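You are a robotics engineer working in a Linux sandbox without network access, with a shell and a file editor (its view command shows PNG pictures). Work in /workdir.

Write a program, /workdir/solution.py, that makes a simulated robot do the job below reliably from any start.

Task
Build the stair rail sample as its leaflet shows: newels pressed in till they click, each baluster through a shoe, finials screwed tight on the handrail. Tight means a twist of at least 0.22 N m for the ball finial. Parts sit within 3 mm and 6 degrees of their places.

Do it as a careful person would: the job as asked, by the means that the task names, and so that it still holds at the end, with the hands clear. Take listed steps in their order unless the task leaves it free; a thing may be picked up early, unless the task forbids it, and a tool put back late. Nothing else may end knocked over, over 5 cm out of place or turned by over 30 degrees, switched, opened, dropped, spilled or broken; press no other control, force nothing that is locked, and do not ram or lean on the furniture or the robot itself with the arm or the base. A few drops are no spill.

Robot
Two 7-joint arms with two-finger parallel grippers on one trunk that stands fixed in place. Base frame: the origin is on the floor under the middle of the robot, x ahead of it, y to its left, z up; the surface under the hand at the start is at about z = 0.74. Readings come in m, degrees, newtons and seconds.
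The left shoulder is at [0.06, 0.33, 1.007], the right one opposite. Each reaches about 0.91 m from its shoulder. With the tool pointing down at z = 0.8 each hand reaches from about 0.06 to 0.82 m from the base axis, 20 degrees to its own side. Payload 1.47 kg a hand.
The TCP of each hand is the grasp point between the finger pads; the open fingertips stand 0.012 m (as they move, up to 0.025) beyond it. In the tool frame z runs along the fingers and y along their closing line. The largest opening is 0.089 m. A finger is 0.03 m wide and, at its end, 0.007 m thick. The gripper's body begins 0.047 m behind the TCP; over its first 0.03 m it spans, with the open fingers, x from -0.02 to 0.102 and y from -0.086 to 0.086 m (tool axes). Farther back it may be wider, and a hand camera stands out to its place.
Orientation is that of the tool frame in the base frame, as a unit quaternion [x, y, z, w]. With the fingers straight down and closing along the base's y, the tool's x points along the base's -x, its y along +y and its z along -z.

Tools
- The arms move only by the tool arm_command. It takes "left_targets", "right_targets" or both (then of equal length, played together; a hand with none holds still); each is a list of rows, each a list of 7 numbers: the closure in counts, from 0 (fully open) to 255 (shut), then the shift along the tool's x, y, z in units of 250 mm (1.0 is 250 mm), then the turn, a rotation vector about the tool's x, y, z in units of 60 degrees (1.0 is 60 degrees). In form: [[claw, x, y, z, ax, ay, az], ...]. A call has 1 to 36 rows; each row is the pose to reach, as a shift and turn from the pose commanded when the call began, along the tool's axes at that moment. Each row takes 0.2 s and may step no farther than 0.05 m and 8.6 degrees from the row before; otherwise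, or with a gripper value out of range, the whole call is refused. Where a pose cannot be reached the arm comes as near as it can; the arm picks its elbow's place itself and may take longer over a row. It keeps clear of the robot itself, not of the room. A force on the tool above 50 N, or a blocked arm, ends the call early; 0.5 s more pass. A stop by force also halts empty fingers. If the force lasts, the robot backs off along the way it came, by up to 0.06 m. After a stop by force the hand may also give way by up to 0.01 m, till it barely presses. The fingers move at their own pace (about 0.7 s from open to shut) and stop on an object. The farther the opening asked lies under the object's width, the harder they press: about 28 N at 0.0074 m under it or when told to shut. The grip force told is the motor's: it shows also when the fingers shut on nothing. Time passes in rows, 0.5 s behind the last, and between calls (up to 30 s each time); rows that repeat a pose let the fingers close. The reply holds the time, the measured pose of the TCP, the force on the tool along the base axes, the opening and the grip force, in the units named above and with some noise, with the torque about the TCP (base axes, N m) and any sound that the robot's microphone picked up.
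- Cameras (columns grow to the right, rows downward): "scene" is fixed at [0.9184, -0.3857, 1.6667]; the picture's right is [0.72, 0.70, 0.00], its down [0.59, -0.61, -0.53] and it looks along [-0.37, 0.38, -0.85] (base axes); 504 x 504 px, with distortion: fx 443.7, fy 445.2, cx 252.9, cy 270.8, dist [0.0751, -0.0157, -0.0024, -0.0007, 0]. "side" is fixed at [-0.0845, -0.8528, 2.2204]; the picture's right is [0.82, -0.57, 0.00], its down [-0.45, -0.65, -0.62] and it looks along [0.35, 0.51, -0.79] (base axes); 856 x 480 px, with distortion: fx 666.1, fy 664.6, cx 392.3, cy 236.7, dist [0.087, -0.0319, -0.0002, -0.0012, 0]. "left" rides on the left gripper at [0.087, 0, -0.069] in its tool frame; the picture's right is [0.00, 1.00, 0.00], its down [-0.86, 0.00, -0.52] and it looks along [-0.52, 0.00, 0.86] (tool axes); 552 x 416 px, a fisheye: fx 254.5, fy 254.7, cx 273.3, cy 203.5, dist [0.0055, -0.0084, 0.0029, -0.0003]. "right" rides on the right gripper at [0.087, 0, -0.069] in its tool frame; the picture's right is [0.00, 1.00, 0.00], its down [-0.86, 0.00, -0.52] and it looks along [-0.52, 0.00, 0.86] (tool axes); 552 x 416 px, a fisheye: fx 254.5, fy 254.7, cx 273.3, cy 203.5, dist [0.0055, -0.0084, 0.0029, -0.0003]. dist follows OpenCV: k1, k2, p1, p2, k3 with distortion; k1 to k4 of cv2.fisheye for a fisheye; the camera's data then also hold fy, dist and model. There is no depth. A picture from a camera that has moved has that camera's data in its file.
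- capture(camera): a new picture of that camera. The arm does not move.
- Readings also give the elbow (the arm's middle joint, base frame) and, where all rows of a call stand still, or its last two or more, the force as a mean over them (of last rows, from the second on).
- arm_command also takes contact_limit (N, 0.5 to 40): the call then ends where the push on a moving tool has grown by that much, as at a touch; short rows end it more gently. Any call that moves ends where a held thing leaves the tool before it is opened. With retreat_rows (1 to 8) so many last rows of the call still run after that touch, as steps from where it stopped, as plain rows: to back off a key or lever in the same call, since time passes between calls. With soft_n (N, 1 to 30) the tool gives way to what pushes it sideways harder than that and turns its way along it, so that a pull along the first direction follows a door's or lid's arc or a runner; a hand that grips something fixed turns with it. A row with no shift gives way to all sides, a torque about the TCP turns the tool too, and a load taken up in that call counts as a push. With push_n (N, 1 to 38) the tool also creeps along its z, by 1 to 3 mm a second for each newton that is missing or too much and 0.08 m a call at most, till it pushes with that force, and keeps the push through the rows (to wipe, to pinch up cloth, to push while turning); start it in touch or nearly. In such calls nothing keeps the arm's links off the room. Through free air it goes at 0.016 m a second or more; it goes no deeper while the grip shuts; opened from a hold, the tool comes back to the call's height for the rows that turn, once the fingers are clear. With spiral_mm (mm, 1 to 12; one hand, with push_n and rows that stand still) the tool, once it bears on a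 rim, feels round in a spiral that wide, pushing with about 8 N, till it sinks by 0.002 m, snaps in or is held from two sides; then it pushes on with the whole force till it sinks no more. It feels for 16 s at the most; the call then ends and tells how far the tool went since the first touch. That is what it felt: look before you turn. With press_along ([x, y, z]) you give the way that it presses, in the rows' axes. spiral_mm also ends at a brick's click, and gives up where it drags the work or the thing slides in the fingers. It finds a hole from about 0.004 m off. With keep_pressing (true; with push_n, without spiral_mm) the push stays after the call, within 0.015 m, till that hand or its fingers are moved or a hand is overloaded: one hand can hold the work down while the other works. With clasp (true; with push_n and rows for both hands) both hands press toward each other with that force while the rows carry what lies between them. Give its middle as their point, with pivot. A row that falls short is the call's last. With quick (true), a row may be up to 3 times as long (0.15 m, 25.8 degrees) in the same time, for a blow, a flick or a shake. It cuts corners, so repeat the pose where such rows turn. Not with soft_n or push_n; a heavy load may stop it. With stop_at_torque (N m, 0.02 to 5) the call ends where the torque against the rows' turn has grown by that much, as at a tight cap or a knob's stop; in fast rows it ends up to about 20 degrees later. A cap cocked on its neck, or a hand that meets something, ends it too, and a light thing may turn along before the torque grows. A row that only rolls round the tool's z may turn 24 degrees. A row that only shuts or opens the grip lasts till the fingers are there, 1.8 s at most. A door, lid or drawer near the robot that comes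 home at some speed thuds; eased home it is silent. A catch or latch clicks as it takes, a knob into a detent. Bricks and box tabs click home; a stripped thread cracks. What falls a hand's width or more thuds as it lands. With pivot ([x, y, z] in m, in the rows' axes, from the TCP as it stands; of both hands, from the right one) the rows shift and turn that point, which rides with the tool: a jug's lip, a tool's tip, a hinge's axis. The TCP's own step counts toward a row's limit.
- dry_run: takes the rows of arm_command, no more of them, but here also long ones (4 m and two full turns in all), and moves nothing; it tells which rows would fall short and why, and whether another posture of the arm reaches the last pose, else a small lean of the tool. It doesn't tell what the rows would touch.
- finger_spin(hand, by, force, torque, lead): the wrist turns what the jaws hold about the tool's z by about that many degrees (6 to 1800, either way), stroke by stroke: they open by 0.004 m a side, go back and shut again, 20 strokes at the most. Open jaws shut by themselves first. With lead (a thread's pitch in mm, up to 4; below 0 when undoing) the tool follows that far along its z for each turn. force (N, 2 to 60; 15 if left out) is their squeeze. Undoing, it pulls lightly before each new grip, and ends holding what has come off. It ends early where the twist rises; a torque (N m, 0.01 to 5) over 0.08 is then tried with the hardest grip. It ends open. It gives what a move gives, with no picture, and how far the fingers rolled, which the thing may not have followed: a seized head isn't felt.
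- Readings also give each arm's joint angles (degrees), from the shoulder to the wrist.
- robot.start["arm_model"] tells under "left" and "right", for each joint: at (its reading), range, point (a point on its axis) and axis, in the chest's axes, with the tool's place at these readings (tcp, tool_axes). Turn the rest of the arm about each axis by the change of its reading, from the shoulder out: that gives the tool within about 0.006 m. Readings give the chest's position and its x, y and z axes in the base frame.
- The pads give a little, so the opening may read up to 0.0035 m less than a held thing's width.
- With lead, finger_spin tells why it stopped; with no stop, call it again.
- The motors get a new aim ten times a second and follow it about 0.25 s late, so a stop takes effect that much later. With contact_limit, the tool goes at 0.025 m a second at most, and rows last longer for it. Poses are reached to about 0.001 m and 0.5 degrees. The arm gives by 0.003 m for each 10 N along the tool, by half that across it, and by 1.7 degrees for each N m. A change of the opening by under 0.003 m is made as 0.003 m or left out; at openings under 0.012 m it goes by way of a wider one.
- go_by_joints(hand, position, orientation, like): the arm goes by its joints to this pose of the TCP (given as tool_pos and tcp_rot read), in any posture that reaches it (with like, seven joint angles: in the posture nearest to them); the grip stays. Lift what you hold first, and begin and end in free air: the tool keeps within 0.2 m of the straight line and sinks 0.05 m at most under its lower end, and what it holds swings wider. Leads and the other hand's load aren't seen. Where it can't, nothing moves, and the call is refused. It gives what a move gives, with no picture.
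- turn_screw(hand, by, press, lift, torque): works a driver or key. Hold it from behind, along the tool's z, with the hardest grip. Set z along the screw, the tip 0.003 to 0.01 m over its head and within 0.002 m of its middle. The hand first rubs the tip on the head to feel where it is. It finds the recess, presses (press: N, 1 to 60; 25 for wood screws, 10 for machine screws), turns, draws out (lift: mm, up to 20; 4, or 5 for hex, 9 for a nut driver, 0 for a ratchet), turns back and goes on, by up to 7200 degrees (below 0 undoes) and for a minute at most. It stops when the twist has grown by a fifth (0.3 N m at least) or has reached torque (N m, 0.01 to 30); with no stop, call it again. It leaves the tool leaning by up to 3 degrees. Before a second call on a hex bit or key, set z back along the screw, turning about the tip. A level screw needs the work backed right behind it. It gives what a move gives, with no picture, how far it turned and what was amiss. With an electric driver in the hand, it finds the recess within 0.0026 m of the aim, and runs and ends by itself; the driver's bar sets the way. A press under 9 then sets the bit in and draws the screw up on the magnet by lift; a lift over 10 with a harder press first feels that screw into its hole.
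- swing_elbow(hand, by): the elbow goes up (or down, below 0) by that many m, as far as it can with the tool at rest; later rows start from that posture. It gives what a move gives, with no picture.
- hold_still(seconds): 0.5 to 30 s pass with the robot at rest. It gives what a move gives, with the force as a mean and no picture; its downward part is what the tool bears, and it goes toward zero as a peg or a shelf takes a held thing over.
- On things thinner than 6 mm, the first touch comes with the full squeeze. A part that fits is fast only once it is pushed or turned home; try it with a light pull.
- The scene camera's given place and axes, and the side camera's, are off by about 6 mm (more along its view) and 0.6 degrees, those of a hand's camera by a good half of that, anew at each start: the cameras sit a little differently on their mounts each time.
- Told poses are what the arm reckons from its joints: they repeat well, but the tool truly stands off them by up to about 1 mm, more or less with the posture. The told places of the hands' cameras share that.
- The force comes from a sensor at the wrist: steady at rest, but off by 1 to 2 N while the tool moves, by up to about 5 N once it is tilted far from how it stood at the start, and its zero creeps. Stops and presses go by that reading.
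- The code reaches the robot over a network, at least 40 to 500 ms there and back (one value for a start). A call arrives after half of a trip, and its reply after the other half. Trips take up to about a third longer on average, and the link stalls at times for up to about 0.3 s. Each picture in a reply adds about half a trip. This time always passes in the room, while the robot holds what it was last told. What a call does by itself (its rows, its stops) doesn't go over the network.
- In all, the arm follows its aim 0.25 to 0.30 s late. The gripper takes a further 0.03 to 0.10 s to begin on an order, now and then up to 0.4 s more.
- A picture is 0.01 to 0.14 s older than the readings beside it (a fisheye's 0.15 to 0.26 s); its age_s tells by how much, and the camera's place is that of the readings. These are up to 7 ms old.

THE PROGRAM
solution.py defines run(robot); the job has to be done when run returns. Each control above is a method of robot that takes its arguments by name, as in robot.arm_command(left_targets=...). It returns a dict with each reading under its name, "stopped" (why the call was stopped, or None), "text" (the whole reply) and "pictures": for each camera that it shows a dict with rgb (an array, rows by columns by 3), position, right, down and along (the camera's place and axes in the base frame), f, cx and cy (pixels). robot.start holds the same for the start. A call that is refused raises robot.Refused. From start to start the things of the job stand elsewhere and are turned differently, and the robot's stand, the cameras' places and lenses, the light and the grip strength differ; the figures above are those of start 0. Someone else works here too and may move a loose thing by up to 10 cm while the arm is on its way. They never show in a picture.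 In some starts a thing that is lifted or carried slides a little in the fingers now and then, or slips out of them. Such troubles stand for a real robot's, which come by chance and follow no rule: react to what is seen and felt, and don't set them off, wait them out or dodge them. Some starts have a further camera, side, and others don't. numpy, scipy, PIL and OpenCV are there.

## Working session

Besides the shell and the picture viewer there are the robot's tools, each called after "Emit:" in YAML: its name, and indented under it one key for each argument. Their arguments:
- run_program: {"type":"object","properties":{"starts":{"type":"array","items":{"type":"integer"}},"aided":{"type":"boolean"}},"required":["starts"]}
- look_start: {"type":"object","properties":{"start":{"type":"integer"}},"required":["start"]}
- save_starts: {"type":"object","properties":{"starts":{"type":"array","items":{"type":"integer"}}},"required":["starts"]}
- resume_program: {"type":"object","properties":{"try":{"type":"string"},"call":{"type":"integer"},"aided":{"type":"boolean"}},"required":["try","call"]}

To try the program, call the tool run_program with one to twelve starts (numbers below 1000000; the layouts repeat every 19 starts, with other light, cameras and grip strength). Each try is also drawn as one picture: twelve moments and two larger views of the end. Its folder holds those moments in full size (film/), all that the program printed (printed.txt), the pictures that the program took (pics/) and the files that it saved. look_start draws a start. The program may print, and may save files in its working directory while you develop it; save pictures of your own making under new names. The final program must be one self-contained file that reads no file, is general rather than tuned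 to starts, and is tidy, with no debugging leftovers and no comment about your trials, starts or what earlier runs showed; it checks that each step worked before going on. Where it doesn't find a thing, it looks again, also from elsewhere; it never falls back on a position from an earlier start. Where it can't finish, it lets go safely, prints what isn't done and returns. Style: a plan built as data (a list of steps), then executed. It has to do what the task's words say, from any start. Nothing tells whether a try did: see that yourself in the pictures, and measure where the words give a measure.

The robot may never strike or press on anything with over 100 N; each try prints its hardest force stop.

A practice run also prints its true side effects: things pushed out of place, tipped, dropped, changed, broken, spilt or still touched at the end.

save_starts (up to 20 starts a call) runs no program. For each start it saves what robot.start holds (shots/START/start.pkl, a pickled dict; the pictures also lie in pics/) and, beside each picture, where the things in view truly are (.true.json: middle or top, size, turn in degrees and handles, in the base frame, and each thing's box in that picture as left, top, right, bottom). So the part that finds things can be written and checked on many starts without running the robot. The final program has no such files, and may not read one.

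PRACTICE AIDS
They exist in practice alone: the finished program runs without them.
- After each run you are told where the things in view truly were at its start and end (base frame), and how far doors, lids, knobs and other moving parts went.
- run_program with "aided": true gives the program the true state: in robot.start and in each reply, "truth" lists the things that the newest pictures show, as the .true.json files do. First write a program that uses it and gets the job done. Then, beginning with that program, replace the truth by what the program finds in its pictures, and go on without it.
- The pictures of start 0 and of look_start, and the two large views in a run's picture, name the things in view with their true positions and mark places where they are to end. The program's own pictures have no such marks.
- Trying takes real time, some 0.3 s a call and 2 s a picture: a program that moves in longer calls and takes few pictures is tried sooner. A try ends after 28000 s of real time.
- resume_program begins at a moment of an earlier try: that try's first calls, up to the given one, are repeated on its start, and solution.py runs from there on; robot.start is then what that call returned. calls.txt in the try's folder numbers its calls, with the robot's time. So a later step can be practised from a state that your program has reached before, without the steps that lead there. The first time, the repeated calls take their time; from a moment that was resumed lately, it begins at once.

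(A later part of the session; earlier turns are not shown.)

Emit:
run_program:
  starts: [38,39,40,41,42,43,44,45,46,47,48,49]
  aided: true

```text
start 38: the program ran to its end; ended at 1357 s after 791 calls; force stops 0; side effects: none; picture: runs/015_start38/film.png
truly, at the start (base frame, m): oak sample base middle [0.557, 0.087, 0.763], turned -88.0 degrees; oak shoe rail middle [0.709, 0.122, 0.748], turned 73.0 degrees; iron shoe middle [0.711, -0.08, 0.751], turned 158.0 degrees; twisted baluster middle [0.546, -0.231, 0.843], turned -97.0 degrees; iron shoe middle [0.584, -0.334, 0.751], turned -137.0 degrees; knuckle baluster middle [0.486, -0.224, 0.843], turned -97.0 degrees; iron shoe middle [0.826, -0.145, 0.751], turned -75.0 degrees; knuckle baluster middle [0.605, -0.239, 0.843], turned -97.0 degrees; iron shoe middle [0.398, -0.288, 0.751], turned -18.0 degrees; twisted baluster middle [0.665, -0.246, 0.843], turned -97.0 degrees; white newel skirt middle [0.439, 0.546, 0.753], turned 99.0 degrees; oak newel skirt middle [0.689, 0.452, 0.753], turned 173.0 degrees; oak handrail middle [0.448, 0.053, 0.76], turned -90.0 degrees; white newel middle [0.392, 0.376, 0.761], turned -85.0 degrees; oak newel middle [0.68, 0.578, 0.761], turned -35.0 degrees; ball finial middle [0.574, 0.568, 0.757], turned -167.0 degrees
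truly, at the end (base frame, m): oak sample base middle [0.557, 0.088, 0.763], turned -88.0 degrees; oak shoe rail middle [0.566, 0.088, 0.78], turned 92.0 degrees; iron shoe middle [0.565, 0.122, 0.799], turned -178.0 degrees; twisted baluster middle [0.523, -0.225, 0.859], turned -97.0 degrees; iron shoe middle [0.568, 0.054, 0.799], turned -87.0 degrees; knuckle baluster middle [0.568, 0.054, 0.845], turned -87.0 degrees; iron shoe middle [0.567, -0.014, 0.799], turned -88.0 degrees; knuckle baluster middle [0.565, 0.122, 0.845], turned -88.0 degrees; iron shoe middle [0.562, 0.189, 0.799], turned 92.0 degrees; twisted baluster middle [0.562, 0.19, 0.845], turned -87.0 degrees; white newel skirt middle [0.439, 0.546, 0.753], turned 99.0 degrees; oak newel skirt middle [0.689, 0.452, 0.753], turned 173.0 degrees; oak handrail middle [0.448, 0.053, 0.76], turned -90.0 degrees; white newel middle [0.392, 0.376, 0.761], turned -85.0 degrees; oak newel middle [0.68, 0.578, 0.761], turned -35.0 degrees; ball finial middle [0.683, 0.026, 0.766], turned 75.0 degrees
Trouble at build in twisted baluster at 102 mm: the twisted baluster does not go in
Trouble at build in twisted baluster at 102 mm: there is no way to bring a twisted baluster
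Trouble at build in twisted baluster at 102 mm: there is no way to bring a twisted baluster
Trouble at build in twisted baluster at 102 mm: there is no way to bring a twisted baluster
Trouble at build in twisted baluster at 102 mm: there is no way to bring a twisted baluster
Trouble at build in twisted baluster at 102 mm: there is no way to bring a twisted baluster
Not done: build in twisted baluster at 102 mm; build in white newel at -170 mm; press white newel at -170 mm; build in oak newel at 170 mm; press oak newel at 170 mm; build in white skirt at -170 mm; build in oak skirt at 170 mm; build in handrail at 0 mm; build in finial at -170 mm; build in finial at 170 mm

start 39: the program ran to its end; ended at 1390 s after 615 calls; force stops 0; side effects: none; picture: runs/015_start39/film.png
truly, at the start (base frame, m): oak sample base middle [0.551, 0.058, 0.763], turned -91.0 degrees; oak shoe rail middle [0.676, 0.086, 0.748], turned -93.0 degrees; iron shoe middle [0.579, -0.354, 0.751], turned 69.0 degrees; twisted baluster middle [0.559, -0.246, 0.843], turned -98.0 degrees; iron shoe middle [0.758, -0.123, 0.751], turned 114.0 degrees; knuckle baluster middle [0.5, -0.238, 0.843], turned -98.0 degrees; iron shoe middle [0.407, -0.26, 0.751], turned -151.0 degrees; knuckle baluster middle [0.619, -0.254, 0.843], turned -98.0 degrees; iron shoe middle [0.764, -0.354, 0.751], turned 42.0 degrees; twisted baluster middle [0.678, -0.263, 0.843], turned -98.0 degrees; white newel skirt middle [0.594, 0.587, 0.753], turned -115.0 degrees; oak newel skirt middle [0.738, 0.505, 0.753], turned -15.0 degrees; oak handrail middle [0.445, 0.08, 0.76], turned -90.0 degrees; white newel middle [0.386, 0.328, 0.761], turned 83.0 degrees; oak newel middle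 [0.669, 0.27, 0.856], turned 134.0 degrees; ball finial middle [0.619, 0.464, 0.757], turned -61.0 degrees
truly, at the end (base frame, m): oak sample base middle [0.551, 0.058, 0.763], turned -91.0 degrees; oak shoe rail middle [0.56, 0.058, 0.78], turned -91.0 degrees; iron shoe middle [0.56, 0.092, 0.799], turned 89.0 degrees; twisted baluster middle [0.557, -0.044, 0.845], turned -91.0 degrees; iron shoe middle [0.558, -0.044, 0.799], turned 89.0 degrees; knuckle baluster middle [0.559, 0.024, 0.845], turned -91.0 degrees; iron shoe middle [0.561, 0.16, 0.799], turned -91.0 degrees; knuckle baluster middle [0.56, 0.092, 0.845], turned -91.0 degrees; iron shoe middle [0.559, 0.024, 0.799], turned 89.0 degrees; twisted baluster middle [0.562, 0.16, 0.845], turned -91.0 degrees; white newel skirt middle [0.563, 0.228, 0.785], turned 179.0 degrees; oak newel skirt middle [0.556, -0.111, 0.785], turned -1.0 degrees; oak handrail middle [0.56, 0.058, 0.95], turned -91.0 degrees; white newel middle [0.563, 0.228, 0.867], turned 179.0 degrees; oak newel middle [0.556, -0.112, 0.867], turned 179.0 degrees; ball finial middle [0.556, -0.112, 0.996], turned 99.0 degrees
Trouble at lay ready finial at 170 mm: the finial is not where it was
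The stair rail sample is built.

start 40: the program ran to its end; ended at 1253 s after 512 calls; force stops 0; side effects: none; picture: runs/015_start40/film.png
truly, at the start (base frame, m): oak sample base middle [0.564, -0.032, 0.763], turned -87.0 degrees; oak shoe rail middle [0.704, -0.126, 0.748], turned 94.0 degrees; iron shoe middle [0.57, -0.488, 0.751], turned 150.0 degrees; twisted baluster middle [0.501, -0.349, 0.843], turned -73.0 degrees; iron shoe middle [0.683, -0.484, 0.751], turned 176.0 degrees; knuckle baluster middle [0.444, -0.367, 0.843], turned -73.0 degrees; iron shoe middle [0.868, -0.358, 0.751], turned -161.0 degrees; knuckle baluster middle [0.559, -0.332, 0.843], turned -73.0 degrees; iron shoe middle [0.475, -0.458, 0.751], turned -141.0 degrees; twisted baluster middle [0.616, -0.315, 0.843], turned -73.0 degrees; white newel skirt middle [0.788, 0.393, 0.753], turned -44.0 degrees; oak newel skirt middle [0.631, 0.457, 0.753], turned -161.0 degrees; oak handrail middle [0.442, -0.014, 0.76], turned -88.0 degrees; white newel middle [0.709, 0.164, 0.856], turned -93.0 degrees; oak newel middle [0.607, 0.34, 0.856], turned -111.0 degrees; ball finial middle [0.44, 0.298, 0.757], turned 26.0 degrees
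truly, at the end (base frame, m): oak sample base middle [0.563, -0.033, 0.763], turned -87.0 degrees; oak shoe rail middle [0.572, -0.033, 0.78], turned 93.0 degrees; iron shoe middle [0.571, 0.002, 0.799], turned -178.0 degrees; twisted baluster middle [0.577, -0.135, 0.845], turned -87.0 degrees; iron shoe middle [0.568, 0.069, 0.799], turned -177.0 degrees; knuckle baluster middle [0.574, -0.066, 0.845], turned -87.0 degrees; iron shoe middle [0.577, -0.134, 0.799], turned -87.0 degrees; knuckle baluster middle [0.57, 0.001, 0.845], turned -88.0 degrees; iron shoe middle [0.574, -0.065, 0.799], turned -88.0 degrees; twisted baluster middle [0.568, 0.069, 0.845], turned 3.0 degrees; white newel skirt middle [0.564, 0.137, 0.785], turned -88.0 degrees; oak newel skirt middle [0.581, -0.203, 0.785], turned -178.0 degrees; oak handrail middle [0.573, -0.033, 0.95], turned -87.0 degrees; white newel middle [0.564, 0.138, 0.867], turned -87.0 degrees; oak newel middle [0.581, -0.202, 0.867], turned -177.0 degrees; ball finial middle [0.564, 0.138, 0.996], turned -178.0 degrees
The stair rail sample is built.

start 41: the program ran to its end; ended at 1302 s after 534 calls; force stops 0; side effects: none; picture: runs/015_start41/film.png
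truly, at the start (base frame, m): oak sample base middle [0.503, 0.081, 0.763], turned -91.0 degrees; oak shoe rail middle [0.625, 0.079, 0.748], turned -91.0 degrees; iron shoe middle [0.649, -0.107, 0.751], turned -137.0 degrees; twisted baluster middle [0.502, -0.209, 0.843], turned -87.0 degrees; iron shoe middle [0.806, -0.262, 0.751], turned 2.0 degrees; knuckle baluster middle [0.442, -0.212, 0.843], turned -87.0 degrees; iron shoe middle [0.475, -0.305, 0.751], turned -123.0 degrees; knuckle baluster middle [0.562, -0.206, 0.843], turned -87.0 degrees; iron shoe middle [0.716, -0.266, 0.751], turned -25.0 degrees; twisted baluster middle [0.621, -0.203, 0.843], turned -87.0 degrees; white newel skirt middle [0.5, 0.49, 0.753], turned -61.0 degrees; oak newel skirt middle [0.704, 0.544, 0.753], turned 46.0 degrees; oak handrail middle [0.392, 0.07, 0.76], turned -92.0 degrees; white newel middle [0.419, 0.345, 0.856], turned -119.0 degrees; oak newel middle [0.706, 0.352, 0.761], turned 57.0 degrees; ball finial middle [0.411, 0.453, 0.757], turned 63.0 degrees
truly, at the end (base frame, m): oak sample base middle [0.502, 0.082, 0.763], turned -91.0 degrees; oak shoe rail middle [0.511, 0.082, 0.78], turned -91.0 degrees; iron shoe middle [0.512, 0.183, 0.799], turned -90.0 degrees; twisted baluster middle [0.51, -0.02, 0.845], turned -91.0 degrees; iron shoe middle [0.51, -0.019, 0.799], turned -1.0 degrees; knuckle baluster middle [0.511, 0.048, 0.845], turned -91.0 degrees; iron shoe middle [0.51, 0.049, 0.799], turned -91.0 degrees; knuckle baluster middle [0.511, 0.116, 0.845], turned -91.0 degrees; iron shoe middle [0.511, 0.116, 0.799], turned -1.0 degrees; twisted baluster middle [0.512, 0.183, 0.845], turned -90.0 degrees; white newel skirt middle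 [0.513, 0.252, 0.785], turned -90.0 degrees; oak newel skirt middle [0.51, -0.088, 0.785], turned 90.0 degrees; oak handrail middle [0.511, 0.082, 0.95], turned -91.0 degrees; white newel middle [0.513, 0.252, 0.867], turned -90.0 degrees; oak newel middle [0.509, -0.088, 0.867], turned 179.0 degrees; ball finial middle [0.509, -0.088, 0.996], turned 90.0 degrees
The stair rail sample is built.

start 42: the program ran to its end; ended at 1235 s after 505 calls; force stops 0; side effects: none; picture: runs/015_start42/film.png
truly, at the start (base frame, m): oak sample base middle [0.518, -0.021, 0.763], turned -91.0 degrees; oak shoe rail middle [0.66, 0.0, 0.748], turned -100.0 degrees; iron shoe middle [0.681, -0.179, 0.751], turned -23.0 degrees; twisted baluster middle [0.521, -0.31, 0.843], turned -95.0 degrees; iron shoe middle [0.377, -0.26, 0.751], turned -39.0 degrees; knuckle baluster middle [0.461, -0.305, 0.843], turned -95.0 degrees; iron shoe middle [0.458, -0.397, 0.751], turned 159.0 degrees; knuckle baluster middle [0.581, -0.314, 0.843], turned -95.0 degrees; iron shoe middle [0.736, -0.319, 0.751], turned -98.0 degrees; twisted baluster middle [0.641, -0.319, 0.843], turned -95.0 degrees; white newel skirt middle [0.388, 0.268, 0.753], turned 56.0 degrees; oak newel skirt middle [0.477, 0.438, 0.753], turned 100.0 degrees; oak handrail middle [0.405, -0.021, 0.76], turned -88.0 degrees; white newel middle [0.563, 0.372, 0.856], turned 174.0 degrees; oak newel middle [0.704, 0.291, 0.761], turned -97.0 degrees; ball finial middle [0.64, 0.35, 0.757], turned -147.0 degrees
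truly, at the end (base frame, m): oak sample base middle [0.518, -0.021, 0.763], turned -92.0 degrees; oak shoe rail middle [0.526, -0.021, 0.78], turned -91.0 degrees; iron shoe middle [0.529, 0.082, 0.799], turned -1.0 degrees; twisted baluster middle [0.524, -0.123, 0.845], turned -91.0 degrees; iron shoe middle [0.525, -0.055, 0.799], turned -2.0 degrees; knuckle baluster middle [0.525, -0.055, 0.845], turned -91.0 degrees; iron shoe middle [0.523, -0.123, 0.799], turned 179.0 degrees; knuckle baluster middle [0.527, 0.013, 0.845], turned -92.0 degrees; iron shoe middle [0.527, 0.013, 0.799], turned -92.0 degrees; twisted baluster middle [0.529, 0.081, 0.845], turned -91.0 degrees; white newel skirt middle [0.532, 0.149, 0.785], turned -1.0 degrees; oak newel skirt middle [0.522, -0.192, 0.785], turned -92.0 degrees; oak handrail middle [0.527, -0.02, 0.95], turned -91.0 degrees; white newel middle [0.531, 0.149, 0.867], turned 178.0 degrees; oak newel middle [0.522, -0.191, 0.867], turned 179.0 degrees; ball finial middle [0.522, -0.191, 0.996], turned 81.0 degrees
The stair rail sample is built.

start 43: the program ran to its end; ended at 1399 s after 513 calls; force stops 0; side effects: none; picture: runs/015_start43/film.png
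truly, at the start (base frame, m): oak sample base middle [0.464, -0.095, 0.763], turned -87.0 degrees; oak shoe rail middle [0.578, -0.168, 0.748], turned -93.0 degrees; iron shoe middle [0.374, -0.475, 0.751], turned 91.0 degrees; twisted baluster middle [0.445, -0.372, 0.843], turned -85.0 degrees; iron shoe middle [0.516, -0.454, 0.751], turned 146.0 degrees; knuckle baluster middle [0.385, -0.378, 0.843], turned -85.0 degrees; iron shoe middle [0.47, -0.525, 0.751], turned 6.0 degrees; knuckle baluster middle [0.504, -0.367, 0.843], turned -85.0 degrees; iron shoe middle [0.594, -0.456, 0.751], turned 175.0 degrees; twisted baluster middle [0.564, -0.361, 0.843], turned -85.0 degrees; white newel skirt middle [0.701, 0.21, 0.753], turned -18.0 degrees; oak newel skirt middle [0.658, 0.385, 0.753], turned -53.0 degrees; oak handrail middle [0.334, -0.09, 0.76], turned 93.0 degrees; white newel middle [0.603, 0.113, 0.761], turned -105.0 degrees; oak newel middle [0.513, 0.334, 0.761], turned 142.0 degrees; ball finial middle [0.386, 0.345, 0.757], turned 100.0 degrees
truly, at the end (base frame, m): oak sample base middle [0.463, -0.095, 0.763], turned -87.0 degrees; oak shoe rail middle [0.472, -0.095, 0.78], turned -87.0 degrees; iron shoe middle [0.476, -0.197, 0.799], turned 92.0 degrees; twisted baluster middle [0.477, -0.197, 0.845], turned -88.0 degrees; iron shoe middle [0.474, -0.129, 0.799], turned -177.0 degrees; knuckle baluster middle [0.474, -0.129, 0.845], turned -87.0 degrees; iron shoe middle [0.471, -0.061, 0.799], turned 2.0 degrees; knuckle baluster middle [0.471, -0.061, 0.845], turned -88.0 degrees; iron shoe middle [0.467, 0.007, 0.799], turned -177.0 degrees; twisted baluster middle [0.468, 0.007, 0.845], turned -87.0 degrees; white newel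 skirt middle [0.464, 0.075, 0.785], turned -88.0 degrees; oak newel skirt middle [0.481, -0.265, 0.785], turned -87.0 degrees; oak handrail middle [0.473, -0.094, 0.95], turned 93.0 degrees; white newel middle [0.465, 0.075, 0.867], turned 92.0 degrees; oak newel middle [0.48, -0.265, 0.867], turned -177.0 degrees; ball finial middle [0.48, -0.265, 0.996], turned 170.0 degrees
The stair rail sample is built.

start 44: the program ran to its end; ended at 1320 s after 506 calls; force stops 0; side effects: none; picture: runs/015_start44/film.png
truly, at the start (base frame, m): oak sample base middle [0.448, 0.057, 0.763], turned -93.0 degrees; oak shoe rail middle [0.606, 0.083, 0.748], turned -101.0 degrees; iron shoe middle [0.617, -0.095, 0.751], turned -28.0 degrees; twisted baluster middle [0.544, -0.241, 0.843], turned -84.0 degrees; iron shoe middle [0.343, -0.204, 0.751], turned 178.0 degrees; knuckle baluster middle [0.484, -0.247, 0.843], turned -84.0 degrees; iron shoe middle [0.591, -0.325, 0.751], turned -62.0 degrees; knuckle baluster middle [0.603, -0.235, 0.843], turned -84.0 degrees; iron shoe middle [0.576, -0.39, 0.751], turned -56.0 degrees; twisted baluster middle [0.663, -0.23, 0.843], turned -84.0 degrees; white newel skirt middle [0.39, 0.548, 0.753], turned 99.0 degrees; oak newel skirt middle [0.525, 0.61, 0.753], turned 100.0 degrees; oak handrail middle [0.317, 0.239, 0.76], turned -95.0 degrees; white newel middle [0.652, 0.456, 0.856], turned 38.0 degrees; oak newel middle [0.676, 0.353, 0.761], turned 27.0 degrees; ball finial middle [0.317, 0.532, 0.757], turned -91.0 degrees
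truly, at the end (base frame, m): oak sample base middle [0.447, 0.056, 0.763], turned -94.0 degrees; oak shoe rail middle [0.456, 0.056, 0.78], turned -94.0 degrees; iron shoe middle [0.463, 0.158, 0.799], turned -4.0 degrees; twisted baluster middle [0.45, -0.046, 0.845], turned -94.0 degrees; iron shoe middle [0.454, 0.023, 0.799], turned 176.0 degrees; knuckle baluster middle [0.454, 0.022, 0.845], turned -94.0 degrees; iron shoe middle [0.449, -0.046, 0.799], turned -4.0 degrees; knuckle baluster middle [0.458, 0.09, 0.845], turned -4.0 degrees; iron shoe middle [0.458, 0.091, 0.799], turned -4.0 degrees; twisted baluster middle [0.463, 0.157, 0.845], turned -4.0 degrees; white newel skirt middle [0.467, 0.226, 0.785], turned -3.0 degrees; oak newel skirt middle [0.446, -0.113, 0.785], turned 87.0 degrees; oak handrail middle [0.456, 0.057, 0.95], turned -94.0 degrees; white newel middle [0.467, 0.226, 0.867], turned -94.0 degrees; oak newel middle [0.446, -0.114, 0.867], turned 177.0 degrees; ball finial middle [0.446, -0.114, 0.996], turned 80.0 degrees
The stair rail sample is built.

start 45: the program ran to its end; ended at 1368 s after 518 calls; force stops 0; side effects: none; picture: runs/015_start45/film.png
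truly, at the start (base frame, m): oak sample base middle [0.516, -0.02, 0.763], turned -90.0 degrees; oak shoe rail middle [0.673, -0.026, 0.748], turned -107.0 degrees; iron shoe middle [0.386, -0.443, 0.751], turned 35.0 degrees; twisted baluster middle [0.416, -0.318, 0.843], turned -79.0 degrees; iron shoe middle [0.728, -0.329, 0.751], turned -162.0 degrees; knuckle baluster middle [0.357, -0.33, 0.843], turned -79.0 degrees; iron shoe middle [0.638, -0.396, 0.751], turned -115.0 degrees; knuckle baluster middle [0.475, -0.307, 0.843], turned -79.0 degrees; iron shoe middle [0.679, -0.454, 0.751], turned 160.0 degrees; twisted baluster middle [0.533, -0.295, 0.843], turned -79.0 degrees; white newel skirt middle [0.483, 0.462, 0.753], turned -148.0 degrees; oak newel skirt middle [0.4, 0.31, 0.753], turned -99.0 degrees; oak handrail middle [0.33, 0.009, 0.76], turned -90.0 degrees; white newel middle [0.604, 0.375, 0.856], turned 170.0 degrees; oak newel middle [0.694, 0.259, 0.761], turned -92.0 degrees; ball finial middle [0.631, 0.166, 0.757], turned 61.0 degrees
truly, at the end (base frame, m): oak sample base middle [0.515, -0.021, 0.763], turned -90.0 degrees; oak shoe rail middle [0.524, -0.021, 0.78], turned -90.0 degrees; iron shoe middle [0.524, -0.123, 0.799], turned 90.0 degrees; twisted baluster middle [0.524, -0.123, 0.845], turned -90.0 degrees; iron shoe middle [0.524, -0.055, 0.799], turned 179.0 degrees; knuckle baluster middle [0.524, -0.055, 0.845], turned -90.0 degrees; iron shoe middle [0.524, 0.014, 0.799], turned -90.0 degrees; knuckle baluster middle [0.524, 0.013, 0.845], turned -90.0 degrees; iron shoe middle [0.525, 0.08, 0.799], turned 180.0 degrees; twisted baluster middle [0.525, 0.081, 0.845], turned 0.0 degrees; white newel skirt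 middle [0.524, 0.15, 0.785], turned -90.0 degrees; oak newel skirt middle [0.524, -0.191, 0.785], turned 0.0 degrees; oak handrail middle [0.524, -0.02, 0.95], turned -90.0 degrees; white newel middle [0.524, 0.149, 0.867], turned 90.0 degrees; oak newel middle [0.524, -0.191, 0.867], turned -180.0 degrees; ball finial middle [0.524, -0.19, 0.996], turned 85.0 degrees
The stair rail sample is built.

start 46: the program ran to its end; ended at 1364 s after 591 calls; force stops 0; side effects: none; picture: runs/015_start46/film.png
truly, at the start (base frame, m): oak sample base middle [0.579, 0.03, 0.763], turned -90.0 degrees; oak shoe rail middle [0.699, -0.068, 0.748], turned 99.0 degrees; iron shoe middle [0.813, -0.356, 0.751], turned 161.0 degrees; twisted baluster middle [0.616, -0.261, 0.843], turned -90.0 degrees; iron shoe middle [0.403, -0.117, 0.751], turned 2.0 degrees; knuckle baluster middle [0.556, -0.261, 0.843], turned -90.0 degrees; iron shoe middle [0.537, -0.345, 0.751], turned 15.0 degrees; knuckle baluster middle [0.676, -0.26, 0.843], turned -90.0 degrees; iron shoe middle [0.855, -0.264, 0.751], turned -109.0 degrees; twisted baluster middle [0.736, -0.26, 0.843], turned -90.0 degrees; white newel skirt middle [0.588, 0.483, 0.753], turned -3.0 degrees; oak newel skirt middle [0.762, 0.481, 0.753], turned 176.0 degrees; oak handrail middle [0.475, 0.034, 0.76], turned -90.0 degrees; white newel middle [0.778, 0.342, 0.761], turned -35.0 degrees; oak newel middle [0.413, 0.392, 0.761], turned 68.0 degrees; ball finial middle [0.777, 0.281, 0.757], turned 2.0 degrees
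truly, at the end (base frame, m): oak sample base middle [0.578, 0.029, 0.763], turned -90.0 degrees; oak shoe rail middle [0.587, 0.029, 0.78], turned 90.0 degrees; iron shoe middle [0.587, -0.004, 0.799], turned 179.0 degrees; twisted baluster middle [0.587, -0.073, 0.845], turned -90.0 degrees; iron shoe middle [0.587, 0.132, 0.799], turned 1.0 degrees; knuckle baluster middle [0.587, -0.004, 0.845], turned -91.0 degrees; iron shoe middle [0.587, 0.064, 0.799], turned 89.0 degrees; knuckle baluster middle [0.587, 0.063, 0.845], turned -91.0 degrees; iron shoe middle [0.587, -0.073, 0.799], turned -180.0 degrees; twisted baluster middle [0.587, 0.132, 0.845], turned -89.0 degrees; white newel skirt middle [0.588, 0.199, 0.785], turned -90.0 degrees; oak newel skirt middle [0.587, -0.141, 0.785], turned 90.0 degrees; oak handrail middle [0.587, 0.03, 0.95], turned -90.0 degrees; white newel middle [0.587, 0.199, 0.867], turned 90.0 degrees; oak newel middle [0.587, -0.141, 0.867], turned -90.0 degrees; ball finial middle [0.587, -0.141, 0.996], turned 78.0 degrees
Trouble at build in white skirt at -170 mm: the white skirt is not where it was
The stair rail sample is built.

start 47: the program ran to its end; ended at 1574 s after 600 calls; force stops 0; side effects: none; picture: runs/015_start47/film.png
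truly, at the start (base frame, m): oak sample base middle [0.504, 0.094, 0.763], turned -90.0 degrees; oak shoe rail middle [0.635, 0.08, 0.748], turned -90.0 degrees; iron shoe middle [0.688, -0.233, 0.751], turned -100.0 degrees; twisted baluster middle [0.489, -0.218, 0.843], turned -92.0 degrees; iron shoe middle [0.461, -0.332, 0.751], turned 48.0 degrees; knuckle baluster middle [0.429, -0.216, 0.843], turned -92.0 degrees; iron shoe middle [0.36, -0.276, 0.751], turned 106.0 degrees; knuckle baluster middle [0.548, -0.22, 0.843], turned -92.0 degrees; iron shoe middle [0.693, -0.054, 0.751], turned 81.0 degrees; twisted baluster middle [0.608, -0.222, 0.843], turned -92.0 degrees; white newel skirt middle [0.426, 0.363, 0.753], turned 23.0 degrees; oak newel skirt middle [0.632, 0.268, 0.753], turned -113.0 degrees; oak handrail middle [0.391, 0.078, 0.76], turned -92.0 degrees; white newel middle [0.716, 0.386, 0.761], turned 142.0 degrees; oak newel middle [0.695, 0.522, 0.761], turned -178.0 degrees; ball finial middle [0.334, 0.337, 0.757], turned -174.0 degrees
truly, at the end (base frame, m): oak sample base middle [0.504, 0.094, 0.763], turned -90.0 degrees; oak shoe rail middle [0.513, 0.093, 0.78], turned -90.0 degrees; iron shoe middle [0.513, 0.195, 0.799], turned -90.0 degrees; twisted baluster middle [0.513, -0.009, 0.845], turned -90.0 degrees; iron shoe middle [0.513, -0.008, 0.799], turned 90.0 degrees; knuckle baluster middle [0.513, 0.059, 0.845], turned -90.0 degrees; iron shoe middle [0.513, 0.059, 0.799], turned -180.0 degrees; knuckle baluster middle [0.513, 0.127, 0.845], turned -90.0 degrees; iron shoe middle [0.513, 0.128, 0.799], turned 90.0 degrees; twisted baluster middle [0.513, 0.195, 0.845], turned -90.0 degrees; white newel skirt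 middle [0.513, 0.263, 0.785], turned 0.0 degrees; oak newel skirt middle [0.513, -0.076, 0.785], turned 90.0 degrees; oak handrail middle [0.513, 0.094, 0.95], turned -90.0 degrees; white newel middle [0.513, 0.264, 0.867], turned 90.0 degrees; oak newel middle [0.514, -0.076, 0.867], turned -180.0 degrees; ball finial middle [0.513, 0.264, 0.996], turned -130.0 degrees
Trouble at build in oak skirt at 170 mm: the oak skirt is not where it was
The stair rail sample is built.

start 48: the program ran to its end; ended at 1372 s after 566 calls; force stops 0; side effects: none; picture: runs/015_start48/film.png
truly, at the start (base frame, m): oak sample base middle [0.51, 0.005, 0.763], turned -94.0 degrees; oak shoe rail middle [0.628, 0.003, 0.748], turned -88.0 degrees; iron shoe middle [0.513, -0.341, 0.751], turned 122.0 degrees; twisted baluster middle [0.471, -0.266, 0.843], turned -90.0 degrees; iron shoe middle [0.704, -0.266, 0.751], turned 20.0 degrees; knuckle baluster middle [0.411, -0.266, 0.843], turned -90.0 degrees; iron shoe middle [0.525, -0.421, 0.751], turned -60.0 degrees; knuckle baluster middle [0.531, -0.266, 0.843], turned -90.0 degrees; iron shoe middle [0.461, -0.457, 0.751], turned -33.0 degrees; twisted baluster middle [0.591, -0.266, 0.843], turned -90.0 degrees; white newel skirt middle [0.396, 0.449, 0.753], turned 37.0 degrees; oak newel skirt middle [0.503, 0.413, 0.753], turned -80.0 degrees; oak handrail middle [0.391, 0.006, 0.76], turned -91.0 degrees; white newel middle [0.651, 0.229, 0.856], turned -176.0 degrees; oak newel middle [0.629, 0.434, 0.765], turned -2.0 degrees; ball finial middle [0.436, 0.329, 0.757], turned -146.0 degrees
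truly, at the end (base frame, m): oak sample base middle [0.51, 0.005, 0.763], turned -94.0 degrees; oak shoe rail middle [0.519, 0.004, 0.78], turned -94.0 degrees; iron shoe middle [0.512, -0.097, 0.799], turned 176.0 degrees; twisted baluster middle [0.512, -0.097, 0.845], turned -94.0 degrees; iron shoe middle [0.526, 0.106, 0.799], turned 86.0 degrees; knuckle baluster middle [0.516, -0.03, 0.845], turned -96.0 degrees; iron shoe middle [0.522, 0.038, 0.799], turned -3.0 degrees; knuckle baluster middle [0.521, 0.038, 0.845], turned -93.0 degrees; iron shoe middle [0.517, -0.029, 0.799], turned -6.0 degrees; twisted baluster middle [0.526, 0.106, 0.845], turned -94.0 degrees; white newel skirt middle [0.531, 0.174, 0.785], turned 85.0 degrees; oak newel skirt middle [0.506, -0.166, 0.785], turned 85.0 degrees; oak handrail middle [0.519, 0.004, 0.95], turned -94.0 degrees; white newel middle [0.531, 0.174, 0.867], turned -94.0 degrees; oak newel middle [0.507, -0.165, 0.867], turned 176.0 degrees; ball finial middle [0.506, -0.165, 0.996], turned 80.0 degrees
The stair rail sample is built.

start 49: the program ran to its end; ended at 1495 s after 586 calls; force stops 0; side effects: none; picture: runs/015_start49/film.png
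truly, at the start (base frame, m): oak sample base middle [0.436, 0.091, 0.763], turned -89.0 degrees; oak shoe rail middle [0.6, 0.065, 0.748], turned -92.0 degrees; iron shoe middle [0.319, -0.227, 0.751], turned 128.0 degrees; twisted baluster middle [0.471, -0.228, 0.843], turned -71.0 degrees; iron shoe middle [0.602, -0.362, 0.751], turned -70.0 degrees; knuckle baluster middle [0.415, -0.248, 0.843], turned -71.0 degrees; iron shoe middle [0.376, -0.387, 0.751], turned 156.0 degrees; knuckle baluster middle [0.528, -0.209, 0.843], turned -71.0 degrees; iron shoe middle [0.604, -0.11, 0.751], turned 118.0 degrees; twisted baluster middle [0.585, -0.19, 0.843], turned -71.0 degrees; white newel skirt middle [0.702, 0.5, 0.753], turned 143.0 degrees; oak newel skirt middle [0.54, 0.54, 0.753], turned 16.0 degrees; oak handrail middle [0.327, 0.055, 0.76], turned 89.0 degrees; white newel middle [0.497, 0.442, 0.761], turned -11.0 degrees; oak newel middle [0.574, 0.287, 0.856], turned -20.0 degrees; ball finial middle [0.674, 0.368, 0.757], turned -91.0 degrees
truly, at the end (base frame, m): oak sample base middle [0.436, 0.09, 0.763], turned -90.0 degrees; oak shoe rail middle [0.446, 0.09, 0.78], turned -90.0 degrees; iron shoe middle [0.446, 0.124, 0.799], turned -180.0 degrees; twisted baluster middle [0.446, -0.012, 0.845], turned -90.0 degrees; iron shoe middle [0.446, 0.193, 0.799], turned 1.0 degrees; knuckle baluster middle [0.445, 0.057, 0.845], turned -1.0 degrees; iron shoe middle [0.446, -0.013, 0.799], turned -179.0 degrees; knuckle baluster middle [0.446, 0.124, 0.845], turned 0.0 degrees; iron shoe middle [0.446, 0.057, 0.799], turned 180.0 degrees; twisted baluster middle [0.445, 0.193, 0.845], turned 1.0 degrees; white newel skirt middle [0.445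, 0.261, 0.785], turned 0.0 degrees; oak newel skirt middle [0.447, -0.079, 0.785], turned 90.0 degrees; oak handrail middle [0.446, 0.091, 0.95], turned 90.0 degrees; white newel middle [0.445, 0.26, 0.867], turned 90.0 degrees; oak newel middle [0.446, -0.08, 0.867], turned 90.0 degrees; ball finial middle [0.445, 0.26, 0.996], turned -97.0 degrees
Trouble at build in shoe at 102 mm: the shoe slipped out of the fingers
The stair rail sample is built.
```

```bash
cd /workdir; grep -n "== build_in\|TROUBLE" runs/015_start38/log.txt | head -40; cat v/fallen.txt
```

```text
36:[50 72s] == build_in shoe rail
65:[72 135s] == build_in shoe
94:[93 170s] == build_in shoe
124:[115 205s] == build_in shoe
155:[138 240s] == build_in shoe
266:[216 379s] == build_in twisted baluster
299:[242 448s] == build_in knuckle baluster
329:[265 487s] == build_in knuckle baluster
360:[289 525s] == build_in twisted baluster
467:[390 664s] TROUBLE in build_in the twisted baluster does not go in
677:[599 952s] == build_in twisted baluster
682:[599 952s] TROUBLE in build_in there is no way to bring a twisted baluster
727:[646 1043s] == build_in twisted baluster
732:[646 1043s] TROUBLE in build_in there is no way to bring a twisted baluster
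775:[690 1134s] == build_in twisted baluster
780:[690 1134s] TROUBLE in build_in there is no way to bring a twisted baluster
827:[740 1228s] == build_in twisted baluster
832:[740 1228s] TROUBLE in build_in there is no way to bring a twisted baluster
879:[790 1324s] == build_in twisted baluster
884:[790 1324s] TROUBLE in build_in there is no way to bring a twisted baluster
0 oak newel t90 [681 584  21] ok  12s
0 white skirt t0 [443 522  13] ok  2s
0 finial t88 [506 524  17] ok ffi*:l-28,60(2.6)  11s
0 twisted baluster t0 [ 651 -191   96] ok  1s
0 oak newel t90 [681 584  21] ok  12s
0 shoe rail t0 [692 118   8] ok  1s
0 white newel t90 [387 371  21] ok  3s
0 white skirt t0 [443 521  13] ok  2s
0 oak skirt t0 [699 468  13] ok osk*:l0,0(0.9 11s)  17s
0 finial t88 [505 524  17] ok ffi*:l-28,60(2.6)  11s
0 shoe t0 [ 365 -300   11] ok  1s
0 twisted baluster t0 [ 651 -191   96] ok  1s
0 twisted baluster t91 [ 578 -111   40] ok tba*:l1,0(3.5 32s)  35s
2 handrail t0 [452 -14  20] ok  2s
2 shoe rail t0 [ 706 -132    8] ok  1s
2 white newel t90 [650  24  21] ok wne*:l10,10(4.8 86s)  93s
2 finial t88 [555 361  17] ok ffi*:l-23,65(3.1)  9s
2 shoe t0 [ 721 -445   11] ok  1s
2 twisted baluster t110 [ 623 -387   34] ok  1s
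2 handrail t0 [453 -14  20] ok  2s
2 shoe rail t0 [ 720 -101    8] ok  2s
2 oak newel t90 [700 348  21] ok  3s
2 white newel t90 [650  24  21] ok wne*:l10,10(4.8 113s)  144s
2 white skirt t0 [820 368  13] ok  16s
2 finial t88 [557 394  17] ok ffi*:l-28,60(2.5 57s)  85s
2 shoe t0 [ 721 -445   11] ok  3s
2 shoe t0 [ 580 -490   11] ok  9s
2 shoe t114 [ 560 -568   14] FAIL there is no way to bring a shoe NO-shoe 96s NO-shoe 54s slack 154s
2 twisted baluster t109 [ 623 -387   34] ok  1s
4 shoe rail t90 [675  -5  23] FAIL there is no way to bring a shoe rail NO-shoe rail 0s NO-shoe rail 0s slack 0s
4 oak newel t90 [722 252  21] ok  1s
4 white skirt t0 [412 250  13] ok  2s
4 knuckle baluster t0 [ 466 -276  134] ok  1s
5 handrail t0 [307 -98  20] ok  1s
5 white newel t90 [599 124  21] ok  3s
5 oak skirt t0 [629 302  13] ok  2s
5 finial t88 [343 417  17] ok ffi*:l58,-30(3.3)  9s
5 twisted baluster t90 [ 638 -288    8] ok  1s
5 knuckle baluster t105 [ 395 -484   27] ok kba*:r-5,13(1.9 22s)  26s
5 handrail t0 [307 -98  20] ok  1s
5 shoe rail t0 [ 560 -157    8] FAIL there is no way to bring a shoe rail NO-shoe rail 6s NO-shoe rail 8s slack 16s
5 oak newel t90 [524 318  21] ok  6s
5 white newel t90 [599 123  21] ok  3s
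5 oak skirt t0 [639 313  13] ok  4s
5 white skirt t29 [679 229  25] ok  4s
5 finial t88 [363 271  17] ok ffi*:r-8,80(5.1)  9s
5 finial t88 [343 416  17] ok ffi*:l58,-30(3.3)  12s
5 twisted baluster t90 [ 638 -288    8] ok  1s
5 knuckle baluster t105 [ 396 -484   27] ok kba*:r-5,13(1.9 24s)  29s
5 knuckle baluster t0 [ 498 -323   96] ok  1s
7 handrail t0 [338   8  20] ok  2s
7 white newel t0 [591 338 116] ok  4s
7 oak skirt t0 [403 276  13] ok  3s
7 finial t88 [620 194  17] ok ffi*:l-12,-12(1.8 54s) ffi*:r48,-40(3.1 14s)  76s
7 shoe t114 [ 621 -371   14] FAIL there is no way to bring a shoe NO-shoe 87s NO-shoe 64s slack 154s
7 handrail t0 [338   8  20] ok  2s
7 shoe rail t0 [659 -29   8] ok  1s
7 oak newel t90 [782 253  21] ok one*:l10,10(3.7 73s)  77s
7 white newel t0 [591 338 116] ok  4s
7 white skirt t180 [475 443  13] ok wsk*:l40,-40(1.7 16s)  20s
7 oak skirt t0 [403 276  13] ok  3s
7 finial t88 [619 194  17] ok ffi*:l-12,-12(1.8 78s) ffi*:r48,-40(3.1 57s)  160s
7 shoe t0 [ 397 -399   11] ok  7s
7 knuckle baluster t0 [ 479 -282  134] ok  3s
16 handrail t0 [419 -35  20] ok  3s
16 oak newel t90 [661 439  21] ok  8s
16 white skirt t0 [779 220  13] ok  3s
16 finial t88 [375 176  17] ok ffi*:r-28,60(2.6 17s)  21s
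16 shoe t114 [ 658 -431   14] FAIL there is no way to bring a shoe NO-shoe 90s NO-shoe 53s slack 144s
16 twisted baluster t110 [ 555 -391   34] ok  1s
16 knuckle baluster t0 [ 598 -309  134] ok  1s
16 handrail t0 [420 -35  20] ok  1s
16 shoe rail t0 [637 -31   8] ok  1s
16 oak newel t90 [661 439  21] ok  5s
16 white newel t90 [447 333  21] ok  2s
16 oak skirt t0 [398 442  13] ok  3s
16 white skirt t0 [779 220  13] ok  2s
16 finial t88 [375 176  17] ok ffi*:r-28,60(2.6)  10s
16 shoe t180 [ 371 -326   11] FAIL there is no way to bring a shoe NO-shoe 64s NO-shoe 56s slack 121s
16 twisted baluster t109 [ 555 -391   34] ok  1s
16 knuckle baluster t0 [ 598 -309  134] ok  1s
16 knuckle baluster t86 [ 335 -369   12] ok  1s
17 handrail t90 [350 -30  26] ok  5s
17 oak newel t90 [737 400  21] ok  4s
17 white skirt t0 [437 385  13] ok  3s
17 shoe t0 [ 558 -298   49] ok ssh*:r50,50A-15(4.1 14s)  18s
17 knuckle baluster t86 [ 471 -241   12] ok  2s
17 twisted baluster t90 [ 636 -203    8] ok tba*:r0,0(3.6 50s)  53s
17 handrail t90 [350 -30  26] ok  5s
17 oak newel t90 [737 400  21] ok  4s
17 white newel t100 [482 434  34] ok  2s
17 white skirt t0 [437 385  13] ok  4s
17 finial t88 [406 274  17] ok ffi*:r-17,-17(2.9 76s) ffi*:l-28,60(2.4 13s)  95s
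17 shoe t0 [ 299 -286   11] ok  1s
17 shoe t0 [ 559 -298   49] ok ssh*:r50,50A-15(4.1 15s)  20s
17 twisted baluster t90 [ 636 -202    8] ok tba*:r0,0(3.6 46s)  49s
17 knuckle baluster t86 [ 465 -221   12] ok  2s
```

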